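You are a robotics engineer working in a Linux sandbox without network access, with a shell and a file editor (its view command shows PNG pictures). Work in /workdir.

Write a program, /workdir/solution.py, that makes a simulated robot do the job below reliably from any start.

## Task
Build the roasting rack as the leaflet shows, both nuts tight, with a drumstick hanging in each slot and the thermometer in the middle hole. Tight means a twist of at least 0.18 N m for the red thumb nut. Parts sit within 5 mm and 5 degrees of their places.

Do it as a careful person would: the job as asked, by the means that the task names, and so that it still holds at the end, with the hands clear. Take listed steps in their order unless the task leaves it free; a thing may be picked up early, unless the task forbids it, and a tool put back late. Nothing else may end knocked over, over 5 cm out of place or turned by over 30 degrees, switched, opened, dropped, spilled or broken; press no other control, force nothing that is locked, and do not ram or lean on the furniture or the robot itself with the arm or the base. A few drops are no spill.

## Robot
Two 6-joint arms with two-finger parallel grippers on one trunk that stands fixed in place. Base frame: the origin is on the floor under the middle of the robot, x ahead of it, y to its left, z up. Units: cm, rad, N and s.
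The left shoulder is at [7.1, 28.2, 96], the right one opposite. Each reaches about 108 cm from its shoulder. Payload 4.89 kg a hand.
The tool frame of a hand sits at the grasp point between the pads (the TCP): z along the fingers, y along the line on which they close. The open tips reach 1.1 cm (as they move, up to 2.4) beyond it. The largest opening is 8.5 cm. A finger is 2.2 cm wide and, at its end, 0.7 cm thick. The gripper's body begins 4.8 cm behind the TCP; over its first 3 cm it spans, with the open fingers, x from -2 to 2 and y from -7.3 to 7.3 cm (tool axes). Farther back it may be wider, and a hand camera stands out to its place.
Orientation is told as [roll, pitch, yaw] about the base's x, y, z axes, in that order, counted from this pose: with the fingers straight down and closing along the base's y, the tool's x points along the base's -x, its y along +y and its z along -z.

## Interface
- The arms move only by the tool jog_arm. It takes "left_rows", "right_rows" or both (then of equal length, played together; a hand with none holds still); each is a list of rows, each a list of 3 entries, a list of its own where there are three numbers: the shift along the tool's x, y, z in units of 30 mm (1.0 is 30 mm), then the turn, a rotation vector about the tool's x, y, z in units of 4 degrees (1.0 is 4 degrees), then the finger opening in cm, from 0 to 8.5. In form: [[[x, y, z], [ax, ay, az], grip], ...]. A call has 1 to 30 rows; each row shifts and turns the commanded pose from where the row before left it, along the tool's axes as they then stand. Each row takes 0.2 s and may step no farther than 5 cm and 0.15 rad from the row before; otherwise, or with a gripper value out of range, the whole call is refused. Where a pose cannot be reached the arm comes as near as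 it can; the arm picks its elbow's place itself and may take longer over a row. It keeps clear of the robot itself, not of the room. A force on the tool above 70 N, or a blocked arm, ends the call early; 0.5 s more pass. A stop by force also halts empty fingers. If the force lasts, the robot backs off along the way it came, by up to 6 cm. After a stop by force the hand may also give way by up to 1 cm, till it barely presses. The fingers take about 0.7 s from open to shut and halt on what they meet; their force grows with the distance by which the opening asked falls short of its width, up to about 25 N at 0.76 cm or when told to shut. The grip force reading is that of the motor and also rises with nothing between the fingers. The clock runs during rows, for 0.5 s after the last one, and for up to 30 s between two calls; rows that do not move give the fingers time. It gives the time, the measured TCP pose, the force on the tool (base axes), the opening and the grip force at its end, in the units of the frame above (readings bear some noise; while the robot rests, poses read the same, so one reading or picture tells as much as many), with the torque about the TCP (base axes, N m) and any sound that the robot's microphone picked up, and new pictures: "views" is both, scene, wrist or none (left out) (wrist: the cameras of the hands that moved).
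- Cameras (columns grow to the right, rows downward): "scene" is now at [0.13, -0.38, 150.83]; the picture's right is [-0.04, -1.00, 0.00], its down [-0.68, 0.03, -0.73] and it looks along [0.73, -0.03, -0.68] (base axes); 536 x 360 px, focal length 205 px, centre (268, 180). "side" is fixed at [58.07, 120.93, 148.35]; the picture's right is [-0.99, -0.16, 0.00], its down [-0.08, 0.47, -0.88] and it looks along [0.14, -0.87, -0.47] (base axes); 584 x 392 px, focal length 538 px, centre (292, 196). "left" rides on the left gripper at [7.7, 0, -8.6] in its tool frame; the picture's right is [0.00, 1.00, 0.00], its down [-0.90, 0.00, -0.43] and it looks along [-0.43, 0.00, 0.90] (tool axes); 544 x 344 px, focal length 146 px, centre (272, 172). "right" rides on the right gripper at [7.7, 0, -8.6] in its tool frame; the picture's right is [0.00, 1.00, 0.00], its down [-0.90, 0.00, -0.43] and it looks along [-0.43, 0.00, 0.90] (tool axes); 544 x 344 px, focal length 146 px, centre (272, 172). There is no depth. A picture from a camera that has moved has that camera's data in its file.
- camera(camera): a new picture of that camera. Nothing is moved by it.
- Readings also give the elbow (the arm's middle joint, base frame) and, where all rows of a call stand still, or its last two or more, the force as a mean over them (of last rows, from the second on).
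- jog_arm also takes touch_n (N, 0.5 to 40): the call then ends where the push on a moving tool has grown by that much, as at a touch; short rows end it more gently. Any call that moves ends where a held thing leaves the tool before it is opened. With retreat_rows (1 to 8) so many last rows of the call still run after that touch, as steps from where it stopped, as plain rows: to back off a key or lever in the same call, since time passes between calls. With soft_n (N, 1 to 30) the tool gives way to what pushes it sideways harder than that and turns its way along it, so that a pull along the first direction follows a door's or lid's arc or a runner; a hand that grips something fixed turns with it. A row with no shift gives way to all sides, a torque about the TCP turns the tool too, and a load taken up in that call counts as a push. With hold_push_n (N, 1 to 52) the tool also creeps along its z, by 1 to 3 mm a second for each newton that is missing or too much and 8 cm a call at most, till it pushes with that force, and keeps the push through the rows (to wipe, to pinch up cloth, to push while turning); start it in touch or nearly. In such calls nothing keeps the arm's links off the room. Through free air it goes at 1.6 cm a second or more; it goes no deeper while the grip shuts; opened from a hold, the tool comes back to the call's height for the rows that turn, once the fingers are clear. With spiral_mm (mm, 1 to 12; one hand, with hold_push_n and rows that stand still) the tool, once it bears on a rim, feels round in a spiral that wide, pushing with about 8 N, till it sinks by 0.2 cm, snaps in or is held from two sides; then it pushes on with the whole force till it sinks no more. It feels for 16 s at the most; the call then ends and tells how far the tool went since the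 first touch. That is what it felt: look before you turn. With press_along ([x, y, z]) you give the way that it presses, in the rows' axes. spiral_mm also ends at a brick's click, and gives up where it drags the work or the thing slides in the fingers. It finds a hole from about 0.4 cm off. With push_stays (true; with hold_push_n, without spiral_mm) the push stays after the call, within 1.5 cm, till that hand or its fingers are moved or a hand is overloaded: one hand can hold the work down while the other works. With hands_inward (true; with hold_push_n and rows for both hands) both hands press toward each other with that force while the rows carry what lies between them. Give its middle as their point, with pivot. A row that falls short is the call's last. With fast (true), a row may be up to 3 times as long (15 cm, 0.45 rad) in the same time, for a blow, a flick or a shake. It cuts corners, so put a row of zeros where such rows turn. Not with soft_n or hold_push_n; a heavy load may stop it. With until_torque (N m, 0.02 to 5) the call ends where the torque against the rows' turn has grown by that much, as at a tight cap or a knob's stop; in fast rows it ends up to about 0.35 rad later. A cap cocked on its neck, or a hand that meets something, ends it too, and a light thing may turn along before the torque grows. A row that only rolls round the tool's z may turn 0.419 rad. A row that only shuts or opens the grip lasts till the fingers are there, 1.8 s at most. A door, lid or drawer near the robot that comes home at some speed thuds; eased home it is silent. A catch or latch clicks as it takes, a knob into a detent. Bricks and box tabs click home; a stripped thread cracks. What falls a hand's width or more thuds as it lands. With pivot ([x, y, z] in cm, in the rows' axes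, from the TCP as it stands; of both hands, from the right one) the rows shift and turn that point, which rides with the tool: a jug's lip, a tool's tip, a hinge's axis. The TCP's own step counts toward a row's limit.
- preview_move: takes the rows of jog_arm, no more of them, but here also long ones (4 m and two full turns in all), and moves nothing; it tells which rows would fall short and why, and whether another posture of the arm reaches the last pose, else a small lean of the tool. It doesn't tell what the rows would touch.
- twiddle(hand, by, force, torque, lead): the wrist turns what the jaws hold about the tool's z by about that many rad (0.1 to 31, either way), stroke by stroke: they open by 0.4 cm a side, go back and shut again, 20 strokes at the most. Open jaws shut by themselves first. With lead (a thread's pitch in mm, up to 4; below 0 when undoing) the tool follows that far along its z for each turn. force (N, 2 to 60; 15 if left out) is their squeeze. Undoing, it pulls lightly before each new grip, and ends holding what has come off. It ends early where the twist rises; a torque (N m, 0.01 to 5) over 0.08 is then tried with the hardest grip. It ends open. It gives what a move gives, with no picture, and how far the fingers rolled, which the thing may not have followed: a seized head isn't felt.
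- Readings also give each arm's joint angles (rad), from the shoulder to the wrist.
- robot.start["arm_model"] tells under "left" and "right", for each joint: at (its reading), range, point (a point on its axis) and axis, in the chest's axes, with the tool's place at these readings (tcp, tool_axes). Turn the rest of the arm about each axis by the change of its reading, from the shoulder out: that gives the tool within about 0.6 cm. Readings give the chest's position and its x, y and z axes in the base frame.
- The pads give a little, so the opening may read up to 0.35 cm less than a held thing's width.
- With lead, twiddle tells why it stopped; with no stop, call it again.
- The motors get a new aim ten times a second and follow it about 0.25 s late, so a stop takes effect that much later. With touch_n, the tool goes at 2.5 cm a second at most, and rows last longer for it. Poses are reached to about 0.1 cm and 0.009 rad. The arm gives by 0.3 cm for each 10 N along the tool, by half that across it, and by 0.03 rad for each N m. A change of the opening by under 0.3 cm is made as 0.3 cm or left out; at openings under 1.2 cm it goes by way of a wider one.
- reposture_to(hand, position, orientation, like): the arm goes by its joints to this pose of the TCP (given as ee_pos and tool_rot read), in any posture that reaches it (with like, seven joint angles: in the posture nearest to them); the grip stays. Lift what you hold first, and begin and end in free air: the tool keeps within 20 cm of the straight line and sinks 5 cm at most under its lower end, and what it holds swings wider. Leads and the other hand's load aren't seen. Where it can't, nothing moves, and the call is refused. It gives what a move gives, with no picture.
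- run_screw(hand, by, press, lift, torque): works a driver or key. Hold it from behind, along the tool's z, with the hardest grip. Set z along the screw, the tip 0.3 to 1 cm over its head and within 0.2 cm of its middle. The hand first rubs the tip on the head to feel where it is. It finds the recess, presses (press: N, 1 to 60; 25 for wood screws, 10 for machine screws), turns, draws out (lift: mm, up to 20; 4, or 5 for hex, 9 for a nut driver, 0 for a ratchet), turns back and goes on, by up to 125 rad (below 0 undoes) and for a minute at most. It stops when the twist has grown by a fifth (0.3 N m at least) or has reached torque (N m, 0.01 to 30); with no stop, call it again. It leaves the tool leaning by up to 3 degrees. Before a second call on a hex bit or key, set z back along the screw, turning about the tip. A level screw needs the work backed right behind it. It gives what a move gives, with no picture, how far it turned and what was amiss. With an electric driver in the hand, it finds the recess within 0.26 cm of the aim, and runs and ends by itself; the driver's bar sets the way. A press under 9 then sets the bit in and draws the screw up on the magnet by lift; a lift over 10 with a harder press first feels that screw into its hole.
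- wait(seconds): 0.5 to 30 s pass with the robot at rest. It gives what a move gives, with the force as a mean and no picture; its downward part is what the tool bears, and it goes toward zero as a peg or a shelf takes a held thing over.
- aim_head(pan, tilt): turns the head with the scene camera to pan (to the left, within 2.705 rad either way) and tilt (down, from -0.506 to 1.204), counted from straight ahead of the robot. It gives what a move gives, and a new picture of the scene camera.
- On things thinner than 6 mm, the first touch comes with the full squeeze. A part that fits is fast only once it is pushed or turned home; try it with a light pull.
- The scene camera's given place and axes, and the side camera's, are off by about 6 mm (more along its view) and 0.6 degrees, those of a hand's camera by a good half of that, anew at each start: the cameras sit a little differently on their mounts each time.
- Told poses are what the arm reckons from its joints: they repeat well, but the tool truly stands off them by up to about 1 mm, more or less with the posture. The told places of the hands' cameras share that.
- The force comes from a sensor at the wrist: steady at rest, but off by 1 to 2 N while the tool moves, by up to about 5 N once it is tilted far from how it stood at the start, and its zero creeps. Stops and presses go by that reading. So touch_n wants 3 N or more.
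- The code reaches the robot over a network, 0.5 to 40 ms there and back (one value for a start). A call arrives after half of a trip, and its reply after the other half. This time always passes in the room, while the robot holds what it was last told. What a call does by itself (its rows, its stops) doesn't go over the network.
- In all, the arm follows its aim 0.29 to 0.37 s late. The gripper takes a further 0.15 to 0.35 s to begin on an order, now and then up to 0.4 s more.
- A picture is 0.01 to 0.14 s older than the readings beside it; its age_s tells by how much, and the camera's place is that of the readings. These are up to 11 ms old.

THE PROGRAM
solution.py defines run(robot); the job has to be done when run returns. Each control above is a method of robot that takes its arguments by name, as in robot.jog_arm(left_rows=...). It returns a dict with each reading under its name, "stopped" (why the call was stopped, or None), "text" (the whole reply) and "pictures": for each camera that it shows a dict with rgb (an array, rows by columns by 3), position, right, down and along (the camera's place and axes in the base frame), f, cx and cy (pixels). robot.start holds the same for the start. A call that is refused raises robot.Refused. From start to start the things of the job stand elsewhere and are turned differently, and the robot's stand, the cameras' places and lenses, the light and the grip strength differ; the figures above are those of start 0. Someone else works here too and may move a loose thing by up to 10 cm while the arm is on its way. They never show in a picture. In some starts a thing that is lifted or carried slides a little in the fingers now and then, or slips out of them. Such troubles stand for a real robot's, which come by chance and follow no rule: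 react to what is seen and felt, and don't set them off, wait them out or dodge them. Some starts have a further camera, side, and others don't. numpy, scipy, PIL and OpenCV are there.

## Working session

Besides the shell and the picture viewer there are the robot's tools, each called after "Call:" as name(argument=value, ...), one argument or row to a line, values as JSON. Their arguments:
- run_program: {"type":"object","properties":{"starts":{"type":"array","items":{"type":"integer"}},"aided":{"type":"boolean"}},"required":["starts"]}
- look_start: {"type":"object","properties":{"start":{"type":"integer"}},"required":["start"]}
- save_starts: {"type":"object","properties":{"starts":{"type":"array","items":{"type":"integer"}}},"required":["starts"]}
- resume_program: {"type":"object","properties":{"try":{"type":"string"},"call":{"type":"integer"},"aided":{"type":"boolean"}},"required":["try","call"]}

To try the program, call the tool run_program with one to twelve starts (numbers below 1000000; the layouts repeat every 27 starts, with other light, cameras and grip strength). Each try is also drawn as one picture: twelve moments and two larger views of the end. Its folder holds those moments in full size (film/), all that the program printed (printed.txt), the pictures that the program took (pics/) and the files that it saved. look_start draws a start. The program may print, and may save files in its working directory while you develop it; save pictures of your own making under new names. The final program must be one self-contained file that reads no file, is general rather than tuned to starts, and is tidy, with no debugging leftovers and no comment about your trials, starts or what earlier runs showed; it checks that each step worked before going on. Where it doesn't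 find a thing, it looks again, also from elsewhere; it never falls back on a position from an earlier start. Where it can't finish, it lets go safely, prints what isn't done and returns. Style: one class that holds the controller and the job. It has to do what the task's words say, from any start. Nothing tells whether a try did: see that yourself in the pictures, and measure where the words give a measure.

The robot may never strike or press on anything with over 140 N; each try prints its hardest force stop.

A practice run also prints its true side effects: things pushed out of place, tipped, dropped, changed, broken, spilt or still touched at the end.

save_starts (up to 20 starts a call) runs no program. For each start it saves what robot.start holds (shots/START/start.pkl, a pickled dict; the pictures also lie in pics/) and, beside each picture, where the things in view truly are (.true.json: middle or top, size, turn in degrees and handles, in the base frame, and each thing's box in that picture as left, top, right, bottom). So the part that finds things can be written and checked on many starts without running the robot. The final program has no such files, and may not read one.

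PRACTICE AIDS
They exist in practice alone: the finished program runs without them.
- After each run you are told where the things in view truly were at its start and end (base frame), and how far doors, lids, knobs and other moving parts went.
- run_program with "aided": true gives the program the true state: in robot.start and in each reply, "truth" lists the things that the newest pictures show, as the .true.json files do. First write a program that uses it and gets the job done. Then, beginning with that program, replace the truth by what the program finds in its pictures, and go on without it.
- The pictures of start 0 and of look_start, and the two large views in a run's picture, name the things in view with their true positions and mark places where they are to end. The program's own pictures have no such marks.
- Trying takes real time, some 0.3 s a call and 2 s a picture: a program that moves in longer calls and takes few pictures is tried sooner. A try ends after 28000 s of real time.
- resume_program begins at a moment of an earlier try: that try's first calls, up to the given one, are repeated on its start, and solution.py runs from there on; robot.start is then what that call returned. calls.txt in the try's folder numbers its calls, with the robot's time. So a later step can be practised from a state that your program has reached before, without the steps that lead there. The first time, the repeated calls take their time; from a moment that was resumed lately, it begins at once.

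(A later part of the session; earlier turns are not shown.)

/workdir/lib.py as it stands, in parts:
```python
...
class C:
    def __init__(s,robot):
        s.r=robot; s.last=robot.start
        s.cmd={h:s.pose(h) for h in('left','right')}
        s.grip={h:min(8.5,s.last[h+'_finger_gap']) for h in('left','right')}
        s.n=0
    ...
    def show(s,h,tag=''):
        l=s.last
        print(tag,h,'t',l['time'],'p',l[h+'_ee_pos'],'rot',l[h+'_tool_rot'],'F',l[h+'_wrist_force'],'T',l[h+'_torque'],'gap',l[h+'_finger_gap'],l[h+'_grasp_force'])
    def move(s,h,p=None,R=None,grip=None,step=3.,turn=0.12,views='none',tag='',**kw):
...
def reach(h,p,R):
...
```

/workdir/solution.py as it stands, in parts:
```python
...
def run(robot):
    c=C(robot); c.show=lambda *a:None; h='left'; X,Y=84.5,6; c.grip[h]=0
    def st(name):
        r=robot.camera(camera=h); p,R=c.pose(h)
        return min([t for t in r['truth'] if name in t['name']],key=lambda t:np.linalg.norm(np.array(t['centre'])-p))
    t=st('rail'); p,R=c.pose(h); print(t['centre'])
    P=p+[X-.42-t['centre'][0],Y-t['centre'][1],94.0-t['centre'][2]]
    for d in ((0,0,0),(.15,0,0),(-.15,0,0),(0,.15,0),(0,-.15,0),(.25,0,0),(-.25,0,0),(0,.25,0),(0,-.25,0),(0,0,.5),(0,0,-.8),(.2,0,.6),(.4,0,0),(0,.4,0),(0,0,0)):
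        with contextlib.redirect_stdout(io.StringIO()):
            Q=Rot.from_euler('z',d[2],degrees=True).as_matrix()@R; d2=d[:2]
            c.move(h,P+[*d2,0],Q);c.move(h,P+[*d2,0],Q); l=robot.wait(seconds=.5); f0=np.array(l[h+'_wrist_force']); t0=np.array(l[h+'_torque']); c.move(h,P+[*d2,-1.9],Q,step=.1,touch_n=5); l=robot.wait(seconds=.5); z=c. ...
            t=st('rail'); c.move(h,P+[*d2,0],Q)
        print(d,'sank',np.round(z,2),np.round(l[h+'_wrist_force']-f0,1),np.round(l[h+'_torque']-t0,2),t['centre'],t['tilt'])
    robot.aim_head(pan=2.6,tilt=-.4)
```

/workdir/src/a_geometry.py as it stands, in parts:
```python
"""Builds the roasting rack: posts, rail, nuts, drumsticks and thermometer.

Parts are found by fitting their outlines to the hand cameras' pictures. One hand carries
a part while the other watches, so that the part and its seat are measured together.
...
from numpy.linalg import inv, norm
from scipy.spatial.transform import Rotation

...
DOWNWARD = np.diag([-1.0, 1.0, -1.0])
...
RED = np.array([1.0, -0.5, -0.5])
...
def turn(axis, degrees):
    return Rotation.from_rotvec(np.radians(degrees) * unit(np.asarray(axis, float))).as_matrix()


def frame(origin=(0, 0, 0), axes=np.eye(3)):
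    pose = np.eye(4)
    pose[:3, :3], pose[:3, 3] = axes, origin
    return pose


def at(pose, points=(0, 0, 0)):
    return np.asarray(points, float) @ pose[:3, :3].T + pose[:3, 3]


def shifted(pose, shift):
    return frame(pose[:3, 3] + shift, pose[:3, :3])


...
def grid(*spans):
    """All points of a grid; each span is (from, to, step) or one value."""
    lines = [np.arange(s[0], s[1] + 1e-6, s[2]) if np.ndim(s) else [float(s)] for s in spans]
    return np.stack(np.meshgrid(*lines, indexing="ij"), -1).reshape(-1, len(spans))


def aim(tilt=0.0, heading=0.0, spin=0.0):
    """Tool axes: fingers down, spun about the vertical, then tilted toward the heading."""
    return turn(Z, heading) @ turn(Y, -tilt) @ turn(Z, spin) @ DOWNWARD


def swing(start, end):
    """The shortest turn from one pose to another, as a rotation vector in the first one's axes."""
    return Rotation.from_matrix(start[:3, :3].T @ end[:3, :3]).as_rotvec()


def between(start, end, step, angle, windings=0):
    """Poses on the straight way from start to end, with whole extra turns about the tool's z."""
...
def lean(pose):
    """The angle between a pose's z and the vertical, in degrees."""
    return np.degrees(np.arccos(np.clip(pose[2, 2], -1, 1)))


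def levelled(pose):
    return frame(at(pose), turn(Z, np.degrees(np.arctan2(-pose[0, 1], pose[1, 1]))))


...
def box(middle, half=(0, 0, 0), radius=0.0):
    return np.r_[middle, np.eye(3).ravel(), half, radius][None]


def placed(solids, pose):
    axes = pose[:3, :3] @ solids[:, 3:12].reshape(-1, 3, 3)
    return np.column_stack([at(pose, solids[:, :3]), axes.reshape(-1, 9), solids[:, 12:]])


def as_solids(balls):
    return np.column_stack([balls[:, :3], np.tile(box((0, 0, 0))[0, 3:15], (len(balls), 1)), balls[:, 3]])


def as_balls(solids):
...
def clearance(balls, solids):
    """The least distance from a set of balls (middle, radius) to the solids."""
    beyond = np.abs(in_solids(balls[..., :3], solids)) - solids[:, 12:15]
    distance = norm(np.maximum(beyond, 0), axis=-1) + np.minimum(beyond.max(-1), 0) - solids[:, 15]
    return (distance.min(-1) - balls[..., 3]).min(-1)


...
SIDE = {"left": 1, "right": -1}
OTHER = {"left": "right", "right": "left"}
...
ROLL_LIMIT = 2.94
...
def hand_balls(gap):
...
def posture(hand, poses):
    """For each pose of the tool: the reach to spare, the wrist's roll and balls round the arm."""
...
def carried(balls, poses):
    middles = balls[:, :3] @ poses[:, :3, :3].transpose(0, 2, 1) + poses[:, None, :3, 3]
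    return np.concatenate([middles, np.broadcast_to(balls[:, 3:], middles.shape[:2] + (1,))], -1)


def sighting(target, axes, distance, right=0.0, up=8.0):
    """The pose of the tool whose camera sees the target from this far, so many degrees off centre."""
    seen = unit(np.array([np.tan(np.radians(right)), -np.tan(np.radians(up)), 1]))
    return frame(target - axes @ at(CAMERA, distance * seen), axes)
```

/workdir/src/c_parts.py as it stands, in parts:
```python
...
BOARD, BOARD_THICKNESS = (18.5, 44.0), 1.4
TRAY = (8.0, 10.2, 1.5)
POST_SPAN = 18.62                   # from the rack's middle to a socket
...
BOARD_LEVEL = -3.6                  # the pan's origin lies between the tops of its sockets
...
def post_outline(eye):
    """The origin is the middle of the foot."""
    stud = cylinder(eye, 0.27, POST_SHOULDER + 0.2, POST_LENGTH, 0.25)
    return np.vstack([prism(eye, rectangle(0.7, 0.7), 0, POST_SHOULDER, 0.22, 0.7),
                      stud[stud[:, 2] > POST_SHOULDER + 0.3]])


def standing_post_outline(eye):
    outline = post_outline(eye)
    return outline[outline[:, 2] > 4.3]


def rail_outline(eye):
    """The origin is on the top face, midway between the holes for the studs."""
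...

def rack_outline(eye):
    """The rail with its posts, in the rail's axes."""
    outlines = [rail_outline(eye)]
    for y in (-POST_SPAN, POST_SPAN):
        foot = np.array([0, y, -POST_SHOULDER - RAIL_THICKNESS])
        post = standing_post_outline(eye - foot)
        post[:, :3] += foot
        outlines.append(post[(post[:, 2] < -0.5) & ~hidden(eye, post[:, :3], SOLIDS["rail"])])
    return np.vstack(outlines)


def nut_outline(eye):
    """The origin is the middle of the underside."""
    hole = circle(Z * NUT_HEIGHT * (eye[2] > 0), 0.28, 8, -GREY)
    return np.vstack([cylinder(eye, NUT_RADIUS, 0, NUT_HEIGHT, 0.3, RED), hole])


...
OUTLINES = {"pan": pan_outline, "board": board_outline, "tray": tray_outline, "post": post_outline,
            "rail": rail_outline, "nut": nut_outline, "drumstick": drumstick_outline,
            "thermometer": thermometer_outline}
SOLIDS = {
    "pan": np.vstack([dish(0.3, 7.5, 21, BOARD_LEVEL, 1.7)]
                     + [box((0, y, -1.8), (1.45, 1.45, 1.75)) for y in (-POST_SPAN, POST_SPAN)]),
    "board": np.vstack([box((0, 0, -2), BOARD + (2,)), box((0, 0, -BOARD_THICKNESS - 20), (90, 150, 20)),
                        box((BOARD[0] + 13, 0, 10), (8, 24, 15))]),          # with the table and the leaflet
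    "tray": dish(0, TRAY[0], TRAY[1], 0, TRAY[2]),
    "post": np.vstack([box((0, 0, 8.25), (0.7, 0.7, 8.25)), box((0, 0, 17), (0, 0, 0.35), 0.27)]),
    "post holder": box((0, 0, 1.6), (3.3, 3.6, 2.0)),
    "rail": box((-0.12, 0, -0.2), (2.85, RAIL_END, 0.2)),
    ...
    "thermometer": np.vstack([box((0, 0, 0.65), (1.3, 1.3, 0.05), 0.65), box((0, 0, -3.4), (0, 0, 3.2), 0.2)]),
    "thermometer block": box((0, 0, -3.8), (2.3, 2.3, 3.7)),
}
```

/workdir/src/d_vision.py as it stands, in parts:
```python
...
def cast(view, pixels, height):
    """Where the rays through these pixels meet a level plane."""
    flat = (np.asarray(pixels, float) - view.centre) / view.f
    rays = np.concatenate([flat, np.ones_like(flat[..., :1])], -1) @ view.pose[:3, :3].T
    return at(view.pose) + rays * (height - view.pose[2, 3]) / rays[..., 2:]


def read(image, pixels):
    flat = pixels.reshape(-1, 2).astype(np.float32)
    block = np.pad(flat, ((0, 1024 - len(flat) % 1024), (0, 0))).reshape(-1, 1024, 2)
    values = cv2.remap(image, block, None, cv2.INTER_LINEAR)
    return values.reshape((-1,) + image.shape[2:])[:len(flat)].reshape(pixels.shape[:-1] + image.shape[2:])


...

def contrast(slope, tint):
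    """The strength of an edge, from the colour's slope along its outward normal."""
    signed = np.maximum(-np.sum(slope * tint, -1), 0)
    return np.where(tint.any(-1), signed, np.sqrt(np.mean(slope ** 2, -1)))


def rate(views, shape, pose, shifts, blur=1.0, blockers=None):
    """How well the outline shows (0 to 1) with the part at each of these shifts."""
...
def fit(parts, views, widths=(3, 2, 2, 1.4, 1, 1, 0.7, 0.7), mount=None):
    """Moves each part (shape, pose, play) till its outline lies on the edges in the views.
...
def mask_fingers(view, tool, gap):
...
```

View /workdir/v/a.png

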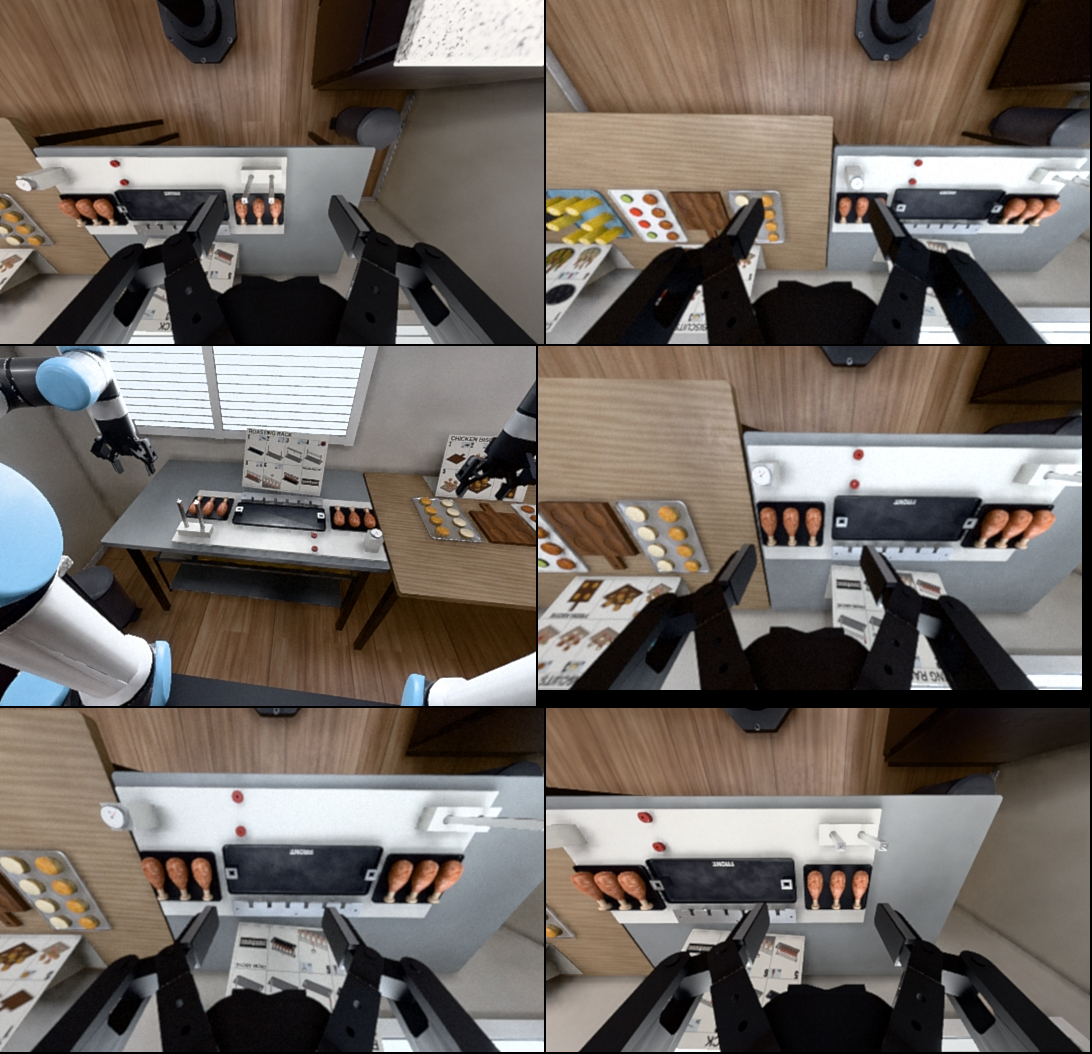

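```bash
cd /workdir; python - <<'E'
import re
p='src/c_parts.py'; s=open(p).read()
s=s.replace('TRAY = (8.0, 10.2, 1.5)','TRAY = (7.8, 10.0, 1.5)')
s=s.replace('"post holder": box((0, 0, 1.6), (3.3, 3.6, 2.0))','"post holder": box((0, 0, 1.9), (2.6, 3.5, 2.3))')
s=s.replace('box((0, 0, -3.8), (2.3, 2.3, 3.7))','box((0, 0, -3.8), (2.5, 2.5, 3.7))')
s=s.replace('''def standing_post_outline(eye):
    outline = post_outline(eye)
    return outline[outline[:, 2] > 4.3]


''','')
a=s.index('def rack_outline'); b=s.index('def nut_outline'); s=s[:a]+s[b:]
open(p,'w').write(s)
E
cat > src/e_handling.py <<'E'


def grasp(point, tilt, spin=0, depth=0.0, side=0.0):
    """The tool's pose in a part's axes, with the point so deep and so far aside between the pads."""
    return frame(point, aim(tilt, 0, spin)) @ frame((-side, 0, -depth))


def lying(middle, height, pitch=0, step=15, span=360):
    """Poses of a part on its side, with the given point of its axis at this height."""
    return [frame(height * Z, turn(Z, a) @ turn(Y, 90 - pitch)) @ frame(-middle * Z) for a in range(0, span, step)]


# For each kind of part: its width in the jaws, the opening to take it with, the lift that frees
# it, the angle by which it repeats about its z, its grasps (the best first), its middle, and the
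# poses in which it lies in the kit and after a fall, over the level of the board.

KINDS = {
    "post": Record(
        width=1.4, opening=3.8, lift=5.0, repeat=90, middle=8.8 * Z,
        grasps=[grasp(10.2 * Z, 55)] + [grasp(9.5 * Z, 55, spin, 2.5) for spin in (0, 180)],
        stowed=[frame(0.4 * Z)], fallen=lying(8.8, 1.0, step=10)),
    "rail": Record(
        width=4.24, opening=4.7, lift=3.0, repeat=360, middle=0 * Z,
        grasps=[grasp((-3.05, 0, 1.25), 40, 180)],
        stowed=[frame(1.8 * Z)], fallen=[frame(h * Z, turn(Z, a)) for a in range(-30, 31, 3) for h in (1.8, 4)]),
    "nut": Record(
        width=2.55, opening=4.4, lift=3.0, repeat=15, middle=0.8 * Z,
        grasps=[grasp(2.65 * Z, 0)] + [grasp(0.8 * Z, t, s, 2.1, 0.35 * np.cos(np.radians(s)))
                                      for t in (25, 45) for s in (0, 180)],
        stowed=[frame()] + lying(0.8, -0.1, step=30, span=180), fallen=lying(0.8, 1.4, step=30, span=180)),
    "drumstick": Record(
        width=4.29, opening=5.5, lift=4.0, repeat=6, middle=-1.5 * Z,
        grasps=[grasp(-2.3 * Z, tilt, 0, 0.9) for tilt in (70, 76, 82)],
        stowed=lying(0, 2.5, step=180), fallen=lying(-3, 2.4, -7)),
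    "thermometer": Record(
        width=4.16, opening=6.0, lift=7.5, repeat=15, middle=0.65 * Z,
        grasps=[grasp(0.2 * Z, 35, 0, 2.2, 1.0)],
        stowed=[frame(7.5 * Z)], fallen=lying(0, 2.2, 16)),
}
KIT = (("rail", 1), ("post", 2), ("thermometer", 1), ("drumstick", 6), ("nut", 2))
STANDS = {"post": "post holder", "rail": "rail rests", "thermometer": "thermometer block"}

# How far a pose may be off before a look, along and about its axes.

FIXED = (0, 0, 0, 0, 0, 0)
LEVEL = (1, 1, 0.1, 0, 0, 2)
RESTING = (1, 1, 0.15, 2, 2, 5)
LOOSE = (1.5, 1.5, 1.5, 12, 12, 12)
IN_HAND = (0.6, 0.15, 0.6, 1.5, 6, 1.5)
BUILT = (0.3, 0.3, 0.1, 0.5, 0.5, 0.5)
MOUNT = (0.4, 0.4, 0.6, 0.4, 0.4, 0.4)

SEEN = 0.25                         # the least support of a thing that is there
MARGIN, ARM_MARGIN = 2.5, 6.0       # kept on the way, to things and between the arms
PARK = {hand: frame((55, 45 * side, 115), aim()) for hand, side in SIDE.items()}


def thing(name, kind, pose):
    return Record(name=name, kind=kind, pose=pose, shape=OUTLINES.get(kind), play=FIXED, hinge=frame(),
                  blockers=None, support=0.0, grip=None)


def middle_of(part):
    return at(part.pose, KINDS[part.kind].middle if part.kind in KINDS else 0 * Z)


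def variants(kind, poses):
    """All poses that look the same as these, by the part's symmetry."""
    spins = [frame(axes=turn(Z, a)) for a in range(0, 360, KINDS[kind].repeat)]
    poses = np.array([pose @ spin for pose in poses for spin in spins])
    return poses


def apart(a, b):
    """A measure of the way between two poses, in cm."""
    return norm(at(a) - at(b)) + 12 * norm(swing(a, b))


def backed(pose, distance):
    return pose @ frame(-distance * Z)


def straight(hand, start, end, step, angle=0.12):
    """The straight way for this hand, turning the long way round where the wrist's stop demands it."""
    poses = between(start, end, step, angle)
    rolls = posture(hand, np.concatenate([start[None], poses]))[1]
    windings = int(round((rolls[-1] - np.unwrap(rolls)[-1]) / (2 * np.pi)))
    return between(start, end, step, angle, windings) if windings else poses
E
cat > src/f_job.py <<'E'


class RackBuilder:
    """The controller of both arms, and the job. A step that goes wrong raises RuntimeError."""

    def __init__(self, robot):
        self.robot = robot
        self.reading = robot.start
        self.opening = {hand: 8.5 for hand in SIDE}
        self.mount = {hand: frame() for hand in SIDE}
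        self.held = {hand: None for hand in SIDE}
        self.things = []
        self.pan = self.board = None

    # Readings and plain moves

    def call(self, control, **arguments):
        """Runs a control of the robot and tells why it was stopped, if it was."""
        try:
            self.reading = getattr(self.robot, control)(**arguments)
        except self.robot.Refused as refusal:
            raise RuntimeError(f"{control} was refused: {refusal}") from refusal
        for hand, part in self.held.items():
            if part:
                part.pose = self.tool(hand) @ part.grip
        return self.reading["stopped"]

    def tool(self, hand):
        axes = Rotation.from_euler("xyz", self.reading[hand + "_tool_rot"]).as_matrix() @ DOWNWARD
        return frame(self.reading[hand + "_ee_pos"], axes)

    def gap(self, hand):
        return self.reading[hand + "_finger_gap"]

    def jog(self, hand, poses, **options):
        """Runs the tool through the poses; tells whether something stopped it."""
        for first in range(0, len(poses), 30):
            way = [self.tool(hand), *poses[first:first + 30]]
            if norm(at(way[1]) - at(way[0])) > 4.9 or norm(swing(way[0], way[1])) > 0.148:
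                return True
            rows = [[(at(inv(a), at(b)) / 3).tolist(), (np.degrees(swing(a, b)) / 4).tolist(), self.opening[hand]]
                    for a, b in zip(way, way[1:])]
            stopped = self.call("jog_arm", **{hand + "_rows": rows}, **options)
            self.check_hold(hand)
            if stopped:
                return True
        return False

    def move(self, hand, goal, step=1.0, within=0.6):
        """A straight move through free air."""
        for _ in range(4):
            stopped = self.jog(hand, straight(hand, self.tool(hand), goal, step))
            miss = apart(self.tool(hand), goal)
            if miss < within:
                return
            if stopped and norm(self.reading[hand + "_wrist_force"]) > 15:
                break
        if miss > 1.0:
            raise RuntimeError(f"the {hand} arm was held up")

    def feel(self, hand, goal, force, step=0.3):
        """A straight move that ends at a touch; tells whether there was one."""
        return self.jog(hand, between(self.tool(hand), goal, step, 0.05), touch_n=force)

    def set_jaws(self, hand, opening):
        self.opening[hand] = float(np.clip(opening, 0, 8.5))
        self.jog(hand, [self.tool(hand)])
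        for _ in range(4):
            before = self.gap(hand)
            self.call("wait", seconds=0.5)
            if abs(self.gap(hand) - before) < 0.03:
                return

    def check_hold(self, hand):
        part = self.held[hand]
        if part and not self.grips(hand, part):
            self.held[hand] = part.grip = None
            raise RuntimeError(f"the {part.name} slipped out of the fingers")

    def grips(self, hand, part):
        return abs(self.gap(hand) - KINDS[part.kind].width) < 0.7 and self.reading[hand + "_grasp_force"] > 1

    # Keeping clear

    def solids(self, *but):
        return np.vstack([box((0, 0, 0))] + [placed(SOLIDS[t.kind], t.pose) for t in self.things if t not in but])

    def arm_solids(self, hand):
        pose = self.tool(hand)[None]
        return as_solids(np.vstack([carried(hand_balls(self.gap(hand)), pose)[0], posture(hand, pose)[2][0]]))

    def room(self, hand, poses, gap, *but, load=None, other_arm=True):
        """For each pose of the tool, the least clearance of arm and load; -9 where it is out of reach."""
        spare, roll, arm = posture(hand, poses)
        room = np.full(len(poses), -9.0)
        able = (spare > 0.1) & (np.abs(roll) < ROLL_LIMIT)
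        if able.any():
            balls = hand_balls(gap)
            if load:
                balls = np.vstack([balls, as_balls(placed(SOLIDS[load.kind], load.grip))])
            balls = np.concatenate([carried(balls, poses[able]), arm[able]], 1)
            room[able] = clearance(balls, self.solids(load, *but))
            if other_arm:
                between_arms = clearance(balls, self.arm_solids(OTHER[hand])) - ARM_MARGIN + MARGIN
                room[able] = np.minimum(room[able], between_arms)
        return room

    def route(self, hand, goal):
        """Poses that lead to the goal by clear, straight legs, or None."""
        ends, gap, load = np.array([self.tool(hand), goal]), self.opening[hand], self.held[hand]
        at_ends = self.room(hand, ends, gap, load=load)
        if at_ends[1] < -0.1:
            return None
        stops = [shifted(end, shift) for end in ends
                 for shift in ((0, 0, 5), (0, 0, 12), (0, 0, 22), (-7, 0, 1), (-14, 0, 4), (-10, 0, 14), (-20, 0, 20))]
        stops += [backed(end, 9) for end in ends] + [PARK[hand]]
        stops += [frame((x, y * SIDE[hand], 112), aim(25)) for x, y in ((60, 15), (72, 35))]
        stops = np.concatenate([ends, np.array(stops)[self.room(hand, np.array(stops), gap, load=load) > 1]])

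        def is_clear(a, b):
            poses = straight(hand, stops[a], stops[b], 2.0)
            needed = [r - 0.3 + 0.15 * np.array([apart(p, end) for p in poses]) for r, end in zip(at_ends, ends)]
            return np.all(self.room(hand, poses, gap, load=load) >= np.minimum(MARGIN, np.minimum(*needed)))

        lengths = np.array([[8 + apart(a, b) for b in stops] for a in stops])
        cleared = set()
        while True:
            before = dijkstra(lengths, indices=0, return_predecessors=True)[1]
            if before[1] < 0:
                return None
            path = [1]
            while path[0]:
                path.insert(0, before[path[0]])
            for leg in zip(path, path[1:]):
                if leg not in cleared and not is_clear(*leg):
                    lengths[leg] = np.inf
                    break
                cleared.add(leg)
            else:
                return stops[path[1:]]

    def go(self, hand, goal, within=0.6):
        """Takes the tool to the goal round all that is known; the other arm makes way if it has to."""
        other = OTHER[hand]
        legs = self.route(hand, goal)
        if legs is None and not self.held[other] and apart(self.tool(other), PARK[other]) > 3:
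            self.follow(other, self.route(other, PARK[other]), 1.0)
            legs = self.route(hand, goal)
        self.follow(hand, legs, within)

    def follow(self, hand, legs, within):
        if legs is None:
            raise RuntimeError(f"the {hand} arm has no clear way")
        step = 2.0 if self.held[hand] else 3.5
        for leg in legs[:-1]:
            self.move(hand, leg, step, 1.0)
        self.move(hand, legs[-1], step, within)

    def park(self, hand):
        if apart(self.tool(hand), PARK[hand]) > 3:
            self.go(hand, PARK[hand], 1.0)

    # Looking

    def look(self, camera):
        self.call("wait", seconds=0.5)
        picture = self.robot.camera(camera=camera)["pictures"][camera]
        axes = Rotation.from_matrix(np.column_stack([picture[k] for k in ("right", "down", "along")])).as_matrix()
        view = Record(rgb=cv2.GaussianBlur(picture["rgb"].astype(np.float32) / 255, (0, 0), 0.6), slopes={},
                      f=picture["f"], centre=np.array([picture["cx"], picture["cy"]]) - 0.5,
                      pose=frame(picture["position"], axes) @ self.mount.get(camera, frame()),
                      free=np.zeros(picture["rgb"].shape[:2], np.float32),
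                      other_arm=np.vstack([self.arm_solids(hand) for hand in SIDE if hand != camera]))
        view.free[3:-3, 3:-3] = 1
        if camera in SIDE:
            mask_fingers(view, self.tool(camera), self.gap(camera))
        return view

    def look_from(self, hand, poses):
        """Views from those of the poses that the hand can get to."""
        views = []
        for pose in poses:
            if self.room(hand, pose[None], self.opening[hand], other_arm=False)[0] > MARGIN:
                self.go(hand, pose, 1.0)
                views.append(self.look(hand))
        return views

    def measure(self, views, *wanted):
        """Fits things, each given with its play, to the views; tells whether all of them show."""
        for item, play in wanted:
            item.play, item.blockers = play, self.solids(item, self.board)
            if item.grip is not None:
                item.hinge = inv(item.grip)
            else:
                item.hinge = inv(item.pose) @ frame(middle_of(item))
        before = [item.pose for item, _ in wanted]
        fit([item for item, _ in wanted], views)
        for (item, _), pose in zip(wanted, before):
            if item.support < SEEN:
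                item.pose = pose
        for hand, part in self.held.items():
            if part:
                part.grip = inv(self.tool(hand)) @ part.pose
        return all(item.support >= SEEN for item, _ in wanted)

    def search(self, kind, views, poses, spots, *but, play=RESTING, span=3.0, count=1):
        """The best showing things of a kind that lie as one of the poses does, near one of the spots."""
        shifts = grid((-span, span, 0.5), (-span, span, 0.5), 0)
        blockers, hits, found = self.solids(self.board, *but), [], []
        for spot in spots:
            nearest = sorted(views, key=lambda view: norm(at(view.pose) - spot))[:4]
            for pose in poses:
                pose = shifted(pose, spot)
                rates = rate(nearest, OUTLINES[kind], pose, shifts, blockers=blockers)
                hits.append((rates.max(), shifted(pose, shifts[rates.argmax()])))
        tried = []
        for _, pose in sorted(hits, key=lambda hit: -hit[0]):
            if len(tried) < 4 + 3 * count and all(apart(pose, other) > 3 for other in tried):
                tried.append(pose)
        for pose in tried:
            item = thing(kind, kind, pose)
            item.play, item.blockers, item.hinge = play, blockers, inv(pose) @ frame(middle_of(item))
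            fit([item], sorted(views, key=lambda view: norm(at(view.pose) - at(pose)))[:4])
            found.append(item)
        chosen = []
        for item in sorted(found, key=lambda item: -item.support):
            others = [t for t in self.things + chosen if t.kind in KINDS and t not in but]
            free = all(clearance(np.r_[middle_of(item), 0][None], placed(SOLIDS[t.kind], t.pose)) > 0.6 for t in others)
            if item.support >= SEEN and free and len(chosen) < count:
                item.name = f"{kind} {len(chosen) + 1}" if count > 1 else kind
                chosen.append(item)
        return chosen

    def search_board(self, kind, views, poses, *but, play=RESTING, count=1):
        spots = at(self.board.pose, grid((-BOARD[0] - 2, BOARD[0] + 3, 6), (-BOARD[1] - 1, BOARD[1] + 3, 6), 0))
        if kind in ("nut", "drumstick"):
            reds = np.vstack([cast(view, np.argwhere(view.free * redness(view.rgb) > 0.25)[::3, ::-1], spots[0, 2] + 1)
                              for view in views])
            spots = [spot for spot in spots if np.sum(np.abs(reds - spot).max(1) < 3.5) > 2]
        poses = [frame(axes=self.board.pose[:3, :3]) @ pose for pose in poses]
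        return self.search(kind, views, poses, spots, *but, play=play, count=count)

    # Taking stock

    def find_pan(self):
        views = []
        for ahead, inward, tilt in ((0, 0, 0), (12, 15, 15), (0, 15, 35)):
            for hand, side in SIDE.items():
                self.move(hand, frame(at(PARK[hand]) + (ahead, -side * inward, 0), aim(tilt)), 3.5, 1.0)
            views += [self.look(camera) for camera in ("left", "right", "scene")]
            shifts = grid((-6, 6, 1.5), (-6, 6, 1.5), (-10, 10, 2))
            hits = []
            for spot in grid((66, 105, 13), (-26, 26, 13), 80):
                for yaw in (-8, 0, 8):
                    rates = rate(views, pan_outline, frame(spot, turn(Z, yaw)), shifts, 2.0)
                    hits.append((rates.max(), frame(spot + shifts[rates.argmax()], turn(Z, yaw))))
            pans = [thing("pan", "pan", pose) for _, pose in sorted(hits, key=lambda hit: -hit[0])[:4]]
            for pan in pans:
                pan.play = (3, 3, 3, 0, 0, 8)
                fit([pan], views, (4, 4, 3, 3, 2, 2, 1.4, 1.4))
            self.pan = max(pans, key=lambda pan: pan.support)
            if self.pan.support > 0.3:
                return
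        raise RuntimeError("the pan was not found")

    def overview(self, hand, aside=0.0):
        spots = ((-14, 32, 30, 20), (-2, 28, 27, 0), (-10, 8, 27, 0))
        return self.look_from(hand, [frame(at(self.pan.pose, (x - aside, SIDE[hand] * (y + aside), z)), aim(tilt))
                                     for x, y, z, tilt in spots])

    def calibrate(self, hand, views, shape):
        """Fits the place of a hand's camera, and the pan's, to views of the pan."""
        pan = thing("pan", "pan", self.pan.pose)
        pan.shape, pan.play = shape, (1, 1, 1, 0, 0, 2)
        self.mount[hand] = self.mount[hand] @ fit([pan], views, (4, 4, 3, 3, 2, 2, 1.4, 1, 1, 0.7, 0.7, 0.7), MOUNT)
        if pan.support < SEEN:
            raise RuntimeError(f"the {hand} camera does not see the pan's sockets")
        self.pan.pose = pan.pose

    def take_stock(self):
        """Finds the whole kit, and where the hands' cameras truly sit."""
        self.find_pan()
        views = {}
        for hand in SIDE:
            views[hand] = self.overview(hand)
            self.calibrate(hand, views[hand], pan_outline)
            self.park(hand)
        high = views["left"] + views["right"]
        self.measure(high, (self.pan, (1, 1, 1, 0, 0, 2)))
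        level = self.pan.pose @ frame(BOARD_LEVEL * Z)
        boards = self.search("board", high, [frame(axes=level[:3, :3])], [at(level)], play=LEVEL, span=8)
        if not boards:
            raise RuntimeError("the board was not found")
        self.board = boards[0]
        self.things += [self.board, self.pan]
        self.things += self.search_board("tray", high, [frame()], play=LEVEL, count=2)
        for kind, count in KIT:
            self.find_parts(kind, count, high)
        for hand, side in SIDE.items():
            socket = at(self.pan.pose, side * POST_SPAN * Y)
            ways = ((0, 0, 0), (0, 0, 80), (30, -40, 60), (35, 0, 0), (0, 0, -80), (35, 0, -150))
            views[hand] += self.look_from(hand, [sighting(socket, aim(tilt, side * heading, side * spin), 19)
                                                 for tilt, heading, spin in ways])
            self.calibrate(hand, views[hand], sockets_outline)
            self.park(hand)
        self.pan.shape = sockets_outline
        self.measure(views["left"] + views["right"], (self.pan, (1, 1, 1, 0, 0, 2)))
        self.board.pose[2, 3] = self.pan.pose[2, 3] + BOARD_LEVEL
        for item in self.things:
            if item.kind in KINDS or item.kind == "tray":
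                self.measure(high, (item, (1, 1, 0.5, 2, 2, 5) if item.kind in KINDS else LEVEL))
        for item in self.things:
            if item.kind in STANDS.values():
                item.pose = levelled(item.part.pose)

    def find_parts(self, kind, count, views):
        parts = self.search_board(kind, views, KINDS[kind].stowed, count=count)
        if len(parts) < count:
            for hand in SIDE:
                views = views + self.overview(hand, 6)
                self.park(hand)
            parts = self.search_board(kind, views, KINDS[kind].stowed + KINDS[kind].fallen, play=LOOSE, count=count)
        if len(parts) < count:
            raise RuntimeError(f"{len(parts)} of {count} were found of the {kind}s")
        self.things += parts
        for part in parts:
            if kind in STANDS and lean(part.pose) < 10:
                self.things.append(thing("stand of the " + part.name, STANDS[kind], levelled(part.pose)))
                self.things[-1].part = part

    def parts(self, kind):
        return [item for item in self.things if item.kind == kind]

    def build(self):
        self.take_stock()


def run(robot):
    RackBuilder(robot).build()
E
python - <<'E'
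p='/workdir/src/a_geometry.py'; s=open(p).read()
s=s.replace("from scipy.spatial.transform import Rotation","from scipy.sparse.csgraph import dijkstra\nfrom scipy.spatial.transform import Rotation")
open(p,'w').write(s)
p='/workdir/src/d_vision.py'; s=open(p).read()
s=s.replace('''def contrast(slope, tint):''','''def redness(rgb):
    return rgb @ RED / (rgb.max(-1) + 0.05)


def contrast(slope, tint):''')
open(p,'w').write(s)
E
cat > tools/build.py <<'E'
"build.py [dev|final] [extra dev file]: concatenates src into solution.py"
import glob,sys
src=''.join(open(f).read() for f in sorted(glob.glob('/workdir/src/[a-z]_*.py')))
open('/workdir/rack.py','w').write(src)
mode=sys.argv[1] if len(sys.argv)>1 else 'dev'
if mode=='dev':
    src+='\n\n'+open('/workdir/tools/devtail.py').read()
    for f in sys.argv[2:]: src+='\n\n'+open(f).read()
open('/workdir/solution.py','w').write(src)
print(mode,len(src.splitlines()),'lines')
E
cat > tools/devtail.py <<'E'
# ---- dev wrapper ----
import pickle, time, traceback, copy
np.set_printoptions(precision=2,suppress=True,linewidth=170)
TRUE={'post':('post',8.8),'rail':('rail',None),'nut':('nut',.8),'drumstick':('drum',0),'thermometer':('thermo',-2.75),'pan':('pan',None),'tray':('tray',None)}
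DEV=Record(truth=[],log=[],out=[],views=[],job=None,t0=time.time(),depth=0)
def say(*a):
    DEV.out.append('%6.1f '%DEV.job.reading['time']+'  '*DEV.depth+' '.join(str(x) for x in a))
def centre_of(t):
    return at(t.pose,{'post':(0,0,8.8),'rail':(-.12,0,-.2),'nut':(0,0,.8),'thermometer':(0,0,-2.75),'pan':(.27,0,-1.8),'tray':(0,0,.95)}.get(t.kind,(0,0,0)))
def versus(t,truth=None):
    truth=DEV.truth if truth is None else truth
    c=centre_of(t); s='%s sup %.2f at %s lean %.1f'%(t.name,t.support,c,lean(t.pose))
    T=[u for u in truth if t.kind in TRUE and TRUE[t.kind][0] in u['name']]
    if T:
        u=min(T,key=lambda u:norm(u['centre']-c)); s+=' ERR %s tilt %s yaw %s'%(c-u['centre'],u['tilt'],u['yaw'])
    return s
class Proxy:
    def __init__(s,r): s.r=r; s.start=r.start; s.Refused=r.Refused; s.n=0
    def __getattr__(s,k):
        def f(**a):
            r=getattr(s.r,k)(**a); s.n+=1
            if k=='camera':
                new=r.get('truth') or []
                DEV.last=r['pictures'][a['camera']]; DEV.new=new
                DEV.truth=new+[u for u in DEV.truth if not any(u['name']==w['name'] and norm(np.subtract(u['centre'],w['centre']))<2.5 for w in new)]
            elif r['stopped']: say('#%d'%s.n,k,'STOP',r['stopped'][:110])
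            return r
        return f
_look=RackBuilder.look
def look(self,camera):
    v=_look(self,camera); v.id=len(DEV.views)
    DEV.views.append(dict(png=cv2.imencode('.png',DEV.last['rgb'])[1],free=np.packbits(v.free>0),shape=v.free.shape,f=v.f,centre=v.centre,view=v,other_arm=v.other_arm,camera=camera,truth=DEV.new,time=self.reading['time'],call=self.robot.n,told={k:x for k,x in DEV.last.items() if k!='rgb'},
        tool=self.tool(camera) if camera in SIDE else None,gap=self.gap(camera) if camera in SIDE else None))
    return v
RackBuilder.look=look
def snap(t): return dict(name=t.name,kind=t.kind,pose=t.pose.copy(),shape=getattr(t.shape,'__name__',None),play=t.play,hinge=t.hinge,blockers=t.blockers,support=t.support)
_measure=RackBuilder.measure
def measure(self,views,*wanted,**kw):
    before=[w[0].pose.copy() for w in wanted]; r=_measure(self,views,*wanted,**kw)
    truth=[u for v in views for u in DEV.views[v.id]['truth']]
    for w,b in zip(wanted,before): say('M%d'%len(DEV.log),versus(w[0],truth),'moved %.2f'%norm(at(b)-at(w[0].pose)))
    DEV.log.append(dict(views=[v.id for v in views],before=before,after=[snap(w[0]) for w in wanted]))
    return r
RackBuilder.measure=measure
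_search=RackBuilder.search
def search(self,kind,views,*a,**kw):
    t=time.time(); r=_search(self,kind,views,*a,**kw); say('search',kind,'%.1fs'%(time.time()-t),len(r))
    for x in r: say('  ',versus(x))
    DEV.log.append(dict(views=[v.id for v in views],before=[x.pose for x in r],after=[snap(x) for x in r]))
    return r
RackBuilder.search=search
def trace(name,show=lambda s,a,r:''):
    if not hasattr(RackBuilder,name): return
    f=getattr(RackBuilder,name)
    def g(self,*a,**k):
        say('#%d'%self.robot.n,name,*[x if isinstance(x,str) else x.name for x in a if isinstance(x,str) or hasattr(x,'name')]); DEV.depth+=1
        try: r=f(self,*a,**k)
        except RuntimeError as e:
            if not getattr(e,'told',0): say('!!!',e); e.told=1
            raise
        finally: DEV.depth-=1
        t=show(self,a,r)
        if t: say('  ->',t)
        return r
    setattr(RackBuilder,name,g)
def hs(s,h): 
    r=s.reading; return 'p %s F %s T %s gap %s/%s'%(r[h+'_ee_pos'],r[h+'_wrist_force'],r[h+'_torque'],r[h+'_finger_gap'],r[h+'_grasp_force'])
def rv(T): return np.r_[T[:3,3],np.degrees(Rotation.from_matrix(T[:3,:3]).as_rotvec())]
trace('find_pan',lambda s,a,r:versus(s.pan))
trace('calibrate',lambda s,a,r:'%s views %d pan %s'%(rv(s.mount[a[0]]),len(a[1]),at(s.pan.pose)))
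trace('feel',lambda s,a,r:'%s short %s %s'%(r,at(a[1])-at(s.tool(a[0])),hs(s,a[0])))
trace('close_on',lambda s,a,r:hs(s,a[0]))
for n in 'take_stock fetch take relocate relay align release set_post set_rail set_nut hang_drumstick set_thermometer start_thread tighten inspect recover put_aside nudge'.split(): trace(n)
def run(robot):
    DEV.job=job=RackBuilder(Proxy(robot))
    try: (globals().get('dev_main') or RackBuilder.build)(job)
    except Exception: DEV.out.append(traceback.format_exc()); print(traceback.format_exc()[-700:])
    for v in DEV.views: v['pose']=v.pop('view').pose
    pickle.dump(dict(views=DEV.views,log=DEV.log,things=[snap(t) for t in job.things],mount=job.mount),open('log.pkl','wb'))
    open('dev.txt','w').write('\n'.join(DEV.out)+'\n')
    print('real %.0f s, robot %.0f s, views %d'%(time.time()-DEV.t0,job.reading['time'],len(DEV.views)))
    for l in DEV.out:
        if '!!!' in l: print(l[:140])
E
python tools/build.py && python -c "
import solution"
```

```text
dev 1043 lines
```

Call:
run_program(
  starts=[3],
  aided=true,
)

```text
start 3: the program ran to its end; ended at 117 s after 66 calls; force stops 0; side effects: none; picture: runs/020_start3/film.png
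truly, at the start (base frame, cm): rack post middle [70.5, 44.5, 84.6], turned -90.0 degrees; rack post middle [70.5, 37.5, 84.6], turned -90.0 degrees; slotted rail middle [97.0, 6.0, 77.0], turned -90.0 degrees; spiced drumstick middle [87.0, 46.0, 77.9], turned -90.0 degrees; spiced drumstick middle [87.0, 39.4, 77.9], turned -90.0 degrees; spiced drumstick middle [87.0, 32.8, 77.9], turned -90.0 degrees; spiced drumstick middle [87.0, -20.8, 77.9], turned -90.0 degrees; spiced drumstick middle [87.0, -27.4, 77.9], turned -90.0 degrees; spiced drumstick middle [87.0, -34.0, 77.9], turned -90.0 degrees; oven thermometer middle [70.5, -32.5, 80.1], turned -90.0 degrees; red thumb nut middle [73.8, -9.7, 76.2], turned 166.0 degrees; red thumb nut middle [66.4, -9.8, 76.2], turned 142.0 degrees; ribbed meat tray middle [87.0, 39.4, 76.3], turned -90.0 degrees; ribbed meat tray middle [87.0, -27.4, 76.3], turned -90.0 degrees
truly, at the end (base frame, cm): rack post middle [70.5, 44.5, 84.6], turned -90.0 degrees; rack post middle [70.5, 37.5, 84.6], turned -90.0 degrees; slotted rail middle [97.0, 6.0, 77.0], turned -90.0 degrees; spiced drumstick middle [87.0, 46.0, 77.9], turned -90.0 degrees; spiced drumstick middle [87.0, 39.4, 77.9], turned -90.0 degrees; spiced drumstick middle [87.0, 32.8, 77.9], turned -90.0 degrees; spiced drumstick middle [87.0, -20.8, 77.9], turned -90.0 degrees; spiced drumstick middle [87.0, -27.4, 77.9], turned -90.0 degrees; spiced drumstick middle [87.0, -34.0, 77.9], turned -90.0 degrees; oven thermometer middle [70.5, -32.5, 80.1], turned -90.0 degrees; red thumb nut middle [73.8, -9.7, 76.2], turned 166.0 degrees; red thumb nut middle [66.4, -9.8, 76.2], turned 142.0 degrees
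real 117 s, robot 117 s, views 21
```

```bash
cd /workdir; cat runs/020_start3/dev.txt
```

```text
   0.0 #0 take_stock
   0.0   #0 find_pan
   7.0     -> pan sup 0.56 at [85.08  5.6  77.01] lean 0.0
  18.7   #17 calibrate left
  18.7     -> [-0.08  0.06 -0.44 -0.75  0.01 -0.08] views 3 pan [84.64  6.09 79.72]
  31.2   #27 calibrate right
  31.2     -> [ 0.   -0.12 -0.89 -1.54 -0.01 -0.25] views 3 pan [84.7   6.09 79.88]
  34.8   M0 pan sup 0.59 at [84.92  6.13 78.01] lean 0.0 ERR [0.42 0.13 0.81] tilt 0 yaw -90.0 moved 0.10
  34.8   search board 0.2s 1
  34.8      board sup 0.44 at [83.5   5.79 76.41] lean 0.0
  34.8   search tray 2.2s 2
  34.8      tray 1 sup 0.59 at [ 87.31 -27.49  77.23] lean 0.0 ERR [ 0.31 -0.09  0.93] tilt 0 yaw -90.0
  34.8      tray 2 sup 0.54 at [87.17 39.61 77.27] lean 0.0 ERR [0.17 0.21 0.97] tilt 0 yaw -90.0
  34.8   search rail 7.2s 1
  34.8      rail sup 0.47 at [97.75  6.15 78.02] lean 0.4 ERR [0.75 0.15 1.02] tilt 0 yaw -90.0
  34.8   search post 2.8s 2
  34.8      post 1 sup 0.36 at [70.56 37.63 85.58] lean 1.7 ERR [0.06 0.13 0.98] tilt 0 yaw -90.0
  34.8      post 2 sup 0.35 at [109.63  28.02  85.2 ] lean 3.6 ERR [39.13 -9.48  0.6 ] tilt 0 yaw -90.0
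  34.8   search thermometer 2.3s 1
  34.8      thermometer sup 0.28 at [ 70.38 -32.79  80.78] lean 2.5 ERR [-0.12 -0.29  0.68] tilt 0 yaw -90.0
  34.8   search drumstick 3.1s 6
  34.8      drumstick 1 sup 0.50 at [87.12 46.12 79.01] lean 86.8 ERR [0.12 0.12 1.11] tilt 90 yaw -90.0
  34.8      drumstick 2 sup 0.50 at [87.2  32.99 78.99] lean 86.8 ERR [0.2  0.19 1.09] tilt 90 yaw -90.0
  34.8      drumstick 3 sup 0.49 at [87.1  39.55 79.04] lean 87.0 ERR [0.1  0.15 1.14] tilt 90 yaw -90.0
  34.8      drumstick 4 sup 0.43 at [ 87.3  -20.83  78.86] lean 88.1 ERR [ 0.3  -0.03  0.96] tilt 90 yaw -90.0
  34.8      drumstick 5 sup 0.42 at [ 87.24 -27.52  78.89] lean 87.3 ERR [ 0.24 -0.12  0.99] tilt 90 yaw -90.0
  34.8      drumstick 6 sup 0.35 at [ 87.22 -34.24  78.79] lean 87.0 ERR [ 0.22 -0.24  0.89] tilt 90 yaw -90.0
  34.8   search nut 2.8s 2
  34.8      nut 1 sup 0.59 at [ 88.14 -21.65  76.32] lean 89.9 ERR [ 14.34 -11.95   0.12] tilt 0 yaw 166.0
  34.8      nut 2 sup 0.33 at [66.66 -9.71 76.57] lean 1.3 ERR [0.26 0.09 0.37] tilt 0 yaw 142.0
  81.7   #46 calibrate left
  81.7     -> [-0.32  0.24  0.37  0.38 -0.05  0.13] views 9 pan [84.24  5.92 78.96]
 111.7   #65 calibrate right
 111.7     -> [ 0.09 -0.18  0.27 -0.53  0.03 -0.36] views 9 pan [84.27  6.06 78.91]
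 117.4   M8 pan sup 0.64 at [84.48  5.98 77.18] lean 0.0 ERR [-0.02 -0.02 -0.02] tilt 0 yaw -90.0 moved 0.12
 117.4   M9 tray 1 sup 0.56 at [ 86.98 -27.47  76.53] lean 0.0 ERR [-0.02 -0.07  0.23] tilt 0 yaw -90.0 moved 0.78
 117.4   M10 tray 2 sup 0.55 at [87.04 39.34 76.49] lean 0.0 ERR [ 0.04 -0.06  0.19] tilt 0 yaw -90.0 moved 0.83
 117.4   M11 rail sup 0.53 at [97.24  5.94 76.97] lean 2.1 ERR [ 0.24 -0.06 -0.03] tilt 0 yaw -90.0 moved 1.19
 117.4   M12 post 1 sup 0.40 at [70.55 37.38 85.24] lean 1.8 ERR [ 0.05 -0.12  0.64] tilt 0 yaw -90.0 moved 0.45
 117.4   M13 post 2 sup 0.21 at [109.63  28.02  85.2 ] lean 3.6 ERR [39.13 -9.48  0.6 ] tilt 0 yaw -90.0 moved 0.00
 117.4   M14 thermometer sup 0.40 at [ 70.58 -32.28  80.15] lean 3.7 ERR [0.08 0.22 0.05] tilt 0 yaw -90.0 moved 0.71
 117.4   M15 drumstick 1 sup 0.54 at [87.13 45.9  77.9 ] lean 87.4 ERR [ 0.13 -0.1   0.  ] tilt 90 yaw -90.0 moved 1.12
 117.4   M16 drumstick 2 sup 0.50 at [87.11 32.72 77.94] lean 87.7 ERR [ 0.11 -0.08  0.04] tilt 90 yaw -90.0 moved 1.09
 117.4   M17 drumstick 3 sup 0.41 at [87.01 39.28 78.12] lean 83.4 ERR [ 0.01 -0.12  0.22] tilt 90 yaw -90.0 moved 0.96
 117.4   M18 drumstick 4 sup 0.49 at [ 86.91 -20.71  78.05] lean 89.3 ERR [-0.09  0.09  0.15] tilt 90 yaw -90.0 moved 0.90
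 117.4   M19 drumstick 5 sup 0.48 at [ 86.87 -27.31  78.05] lean 88.3 ERR [-0.13  0.09  0.15] tilt 90 yaw -90.0 moved 0.95
 117.4   M20 drumstick 6 sup 0.45 at [ 86.86 -33.85  78.04] lean 88.3 ERR [-0.14  0.15  0.14] tilt 90 yaw -90.0 moved 0.92
 117.4   M21 nut 1 sup 0.44 at [ 87.46 -21.6   76.32] lean 90.1 ERR [ 13.66 -11.9    0.12] tilt 0 yaw 166.0 moved 0.70
 117.4   M22 nut 2 sup 0.32 at [66.48 -9.81 76.02] lean 1.2 ERR [ 0.08 -0.01 -0.18] tilt 0 yaw 142.0 moved 0.59
```

```bash
cd /workdir; mkdir -p dev; cat > dev/collect.py <<'E'
def dev_main(s):
    s.find_pan()
    P=s.pan.pose; DEV.log.append(dict(views=[],before=[P],after=[snap(s.pan)]))
    s.things+=[s.pan,thing('b','board',P@frame((-1.2,0,-3.6)))]+[thing('p%d'%y,'post',P@frame((-13.7,y,-3.2))) for y in (31.5,38.5)]+[thing('t','thermometer',P@frame((-13.7,-38.5,3.9)))]
    s.things+=[thing('d%d'%k,'drumstick',P@frame((2.8,y,-1.1),turn(Y,90))) for k,y in enumerate((-40,-33.4,-26.8,26.8,33.4,40))]
    for hand,side in SIDE.items():
        spots=((-14,34,24,20,0),(-2,30,21,0,0),(-8,24,21,0,-90),(-10,8,21,0,0),(-8,14,21,0,90),(0,20,22,30,150))
        v=s.look_from(hand,[frame(at(P,(x,side*y,z)),aim(t,0,side*sp)) for x,y,z,t,sp in spots]); say(hand,len(v))
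        for u in v: DEV.views[u.id]['tag']='high'
        socket=at(P,side*POST_SPAN*Y)
        ways=((30,-40,60),(0,0,80),(0,0,0),(35,0,0),(0,0,-80),(35,0,-150))
        v=s.look_from(hand,[sighting(socket,aim(t,side*h,side*sp),19) for t,h,sp in ways]); say(hand,len(v))
        for u in v: DEV.views[u.id]['tag']='low'
        s.park(hand)
E
python tools/build.py dev dev/collect.py
```

```text
dev 1059 lines
```

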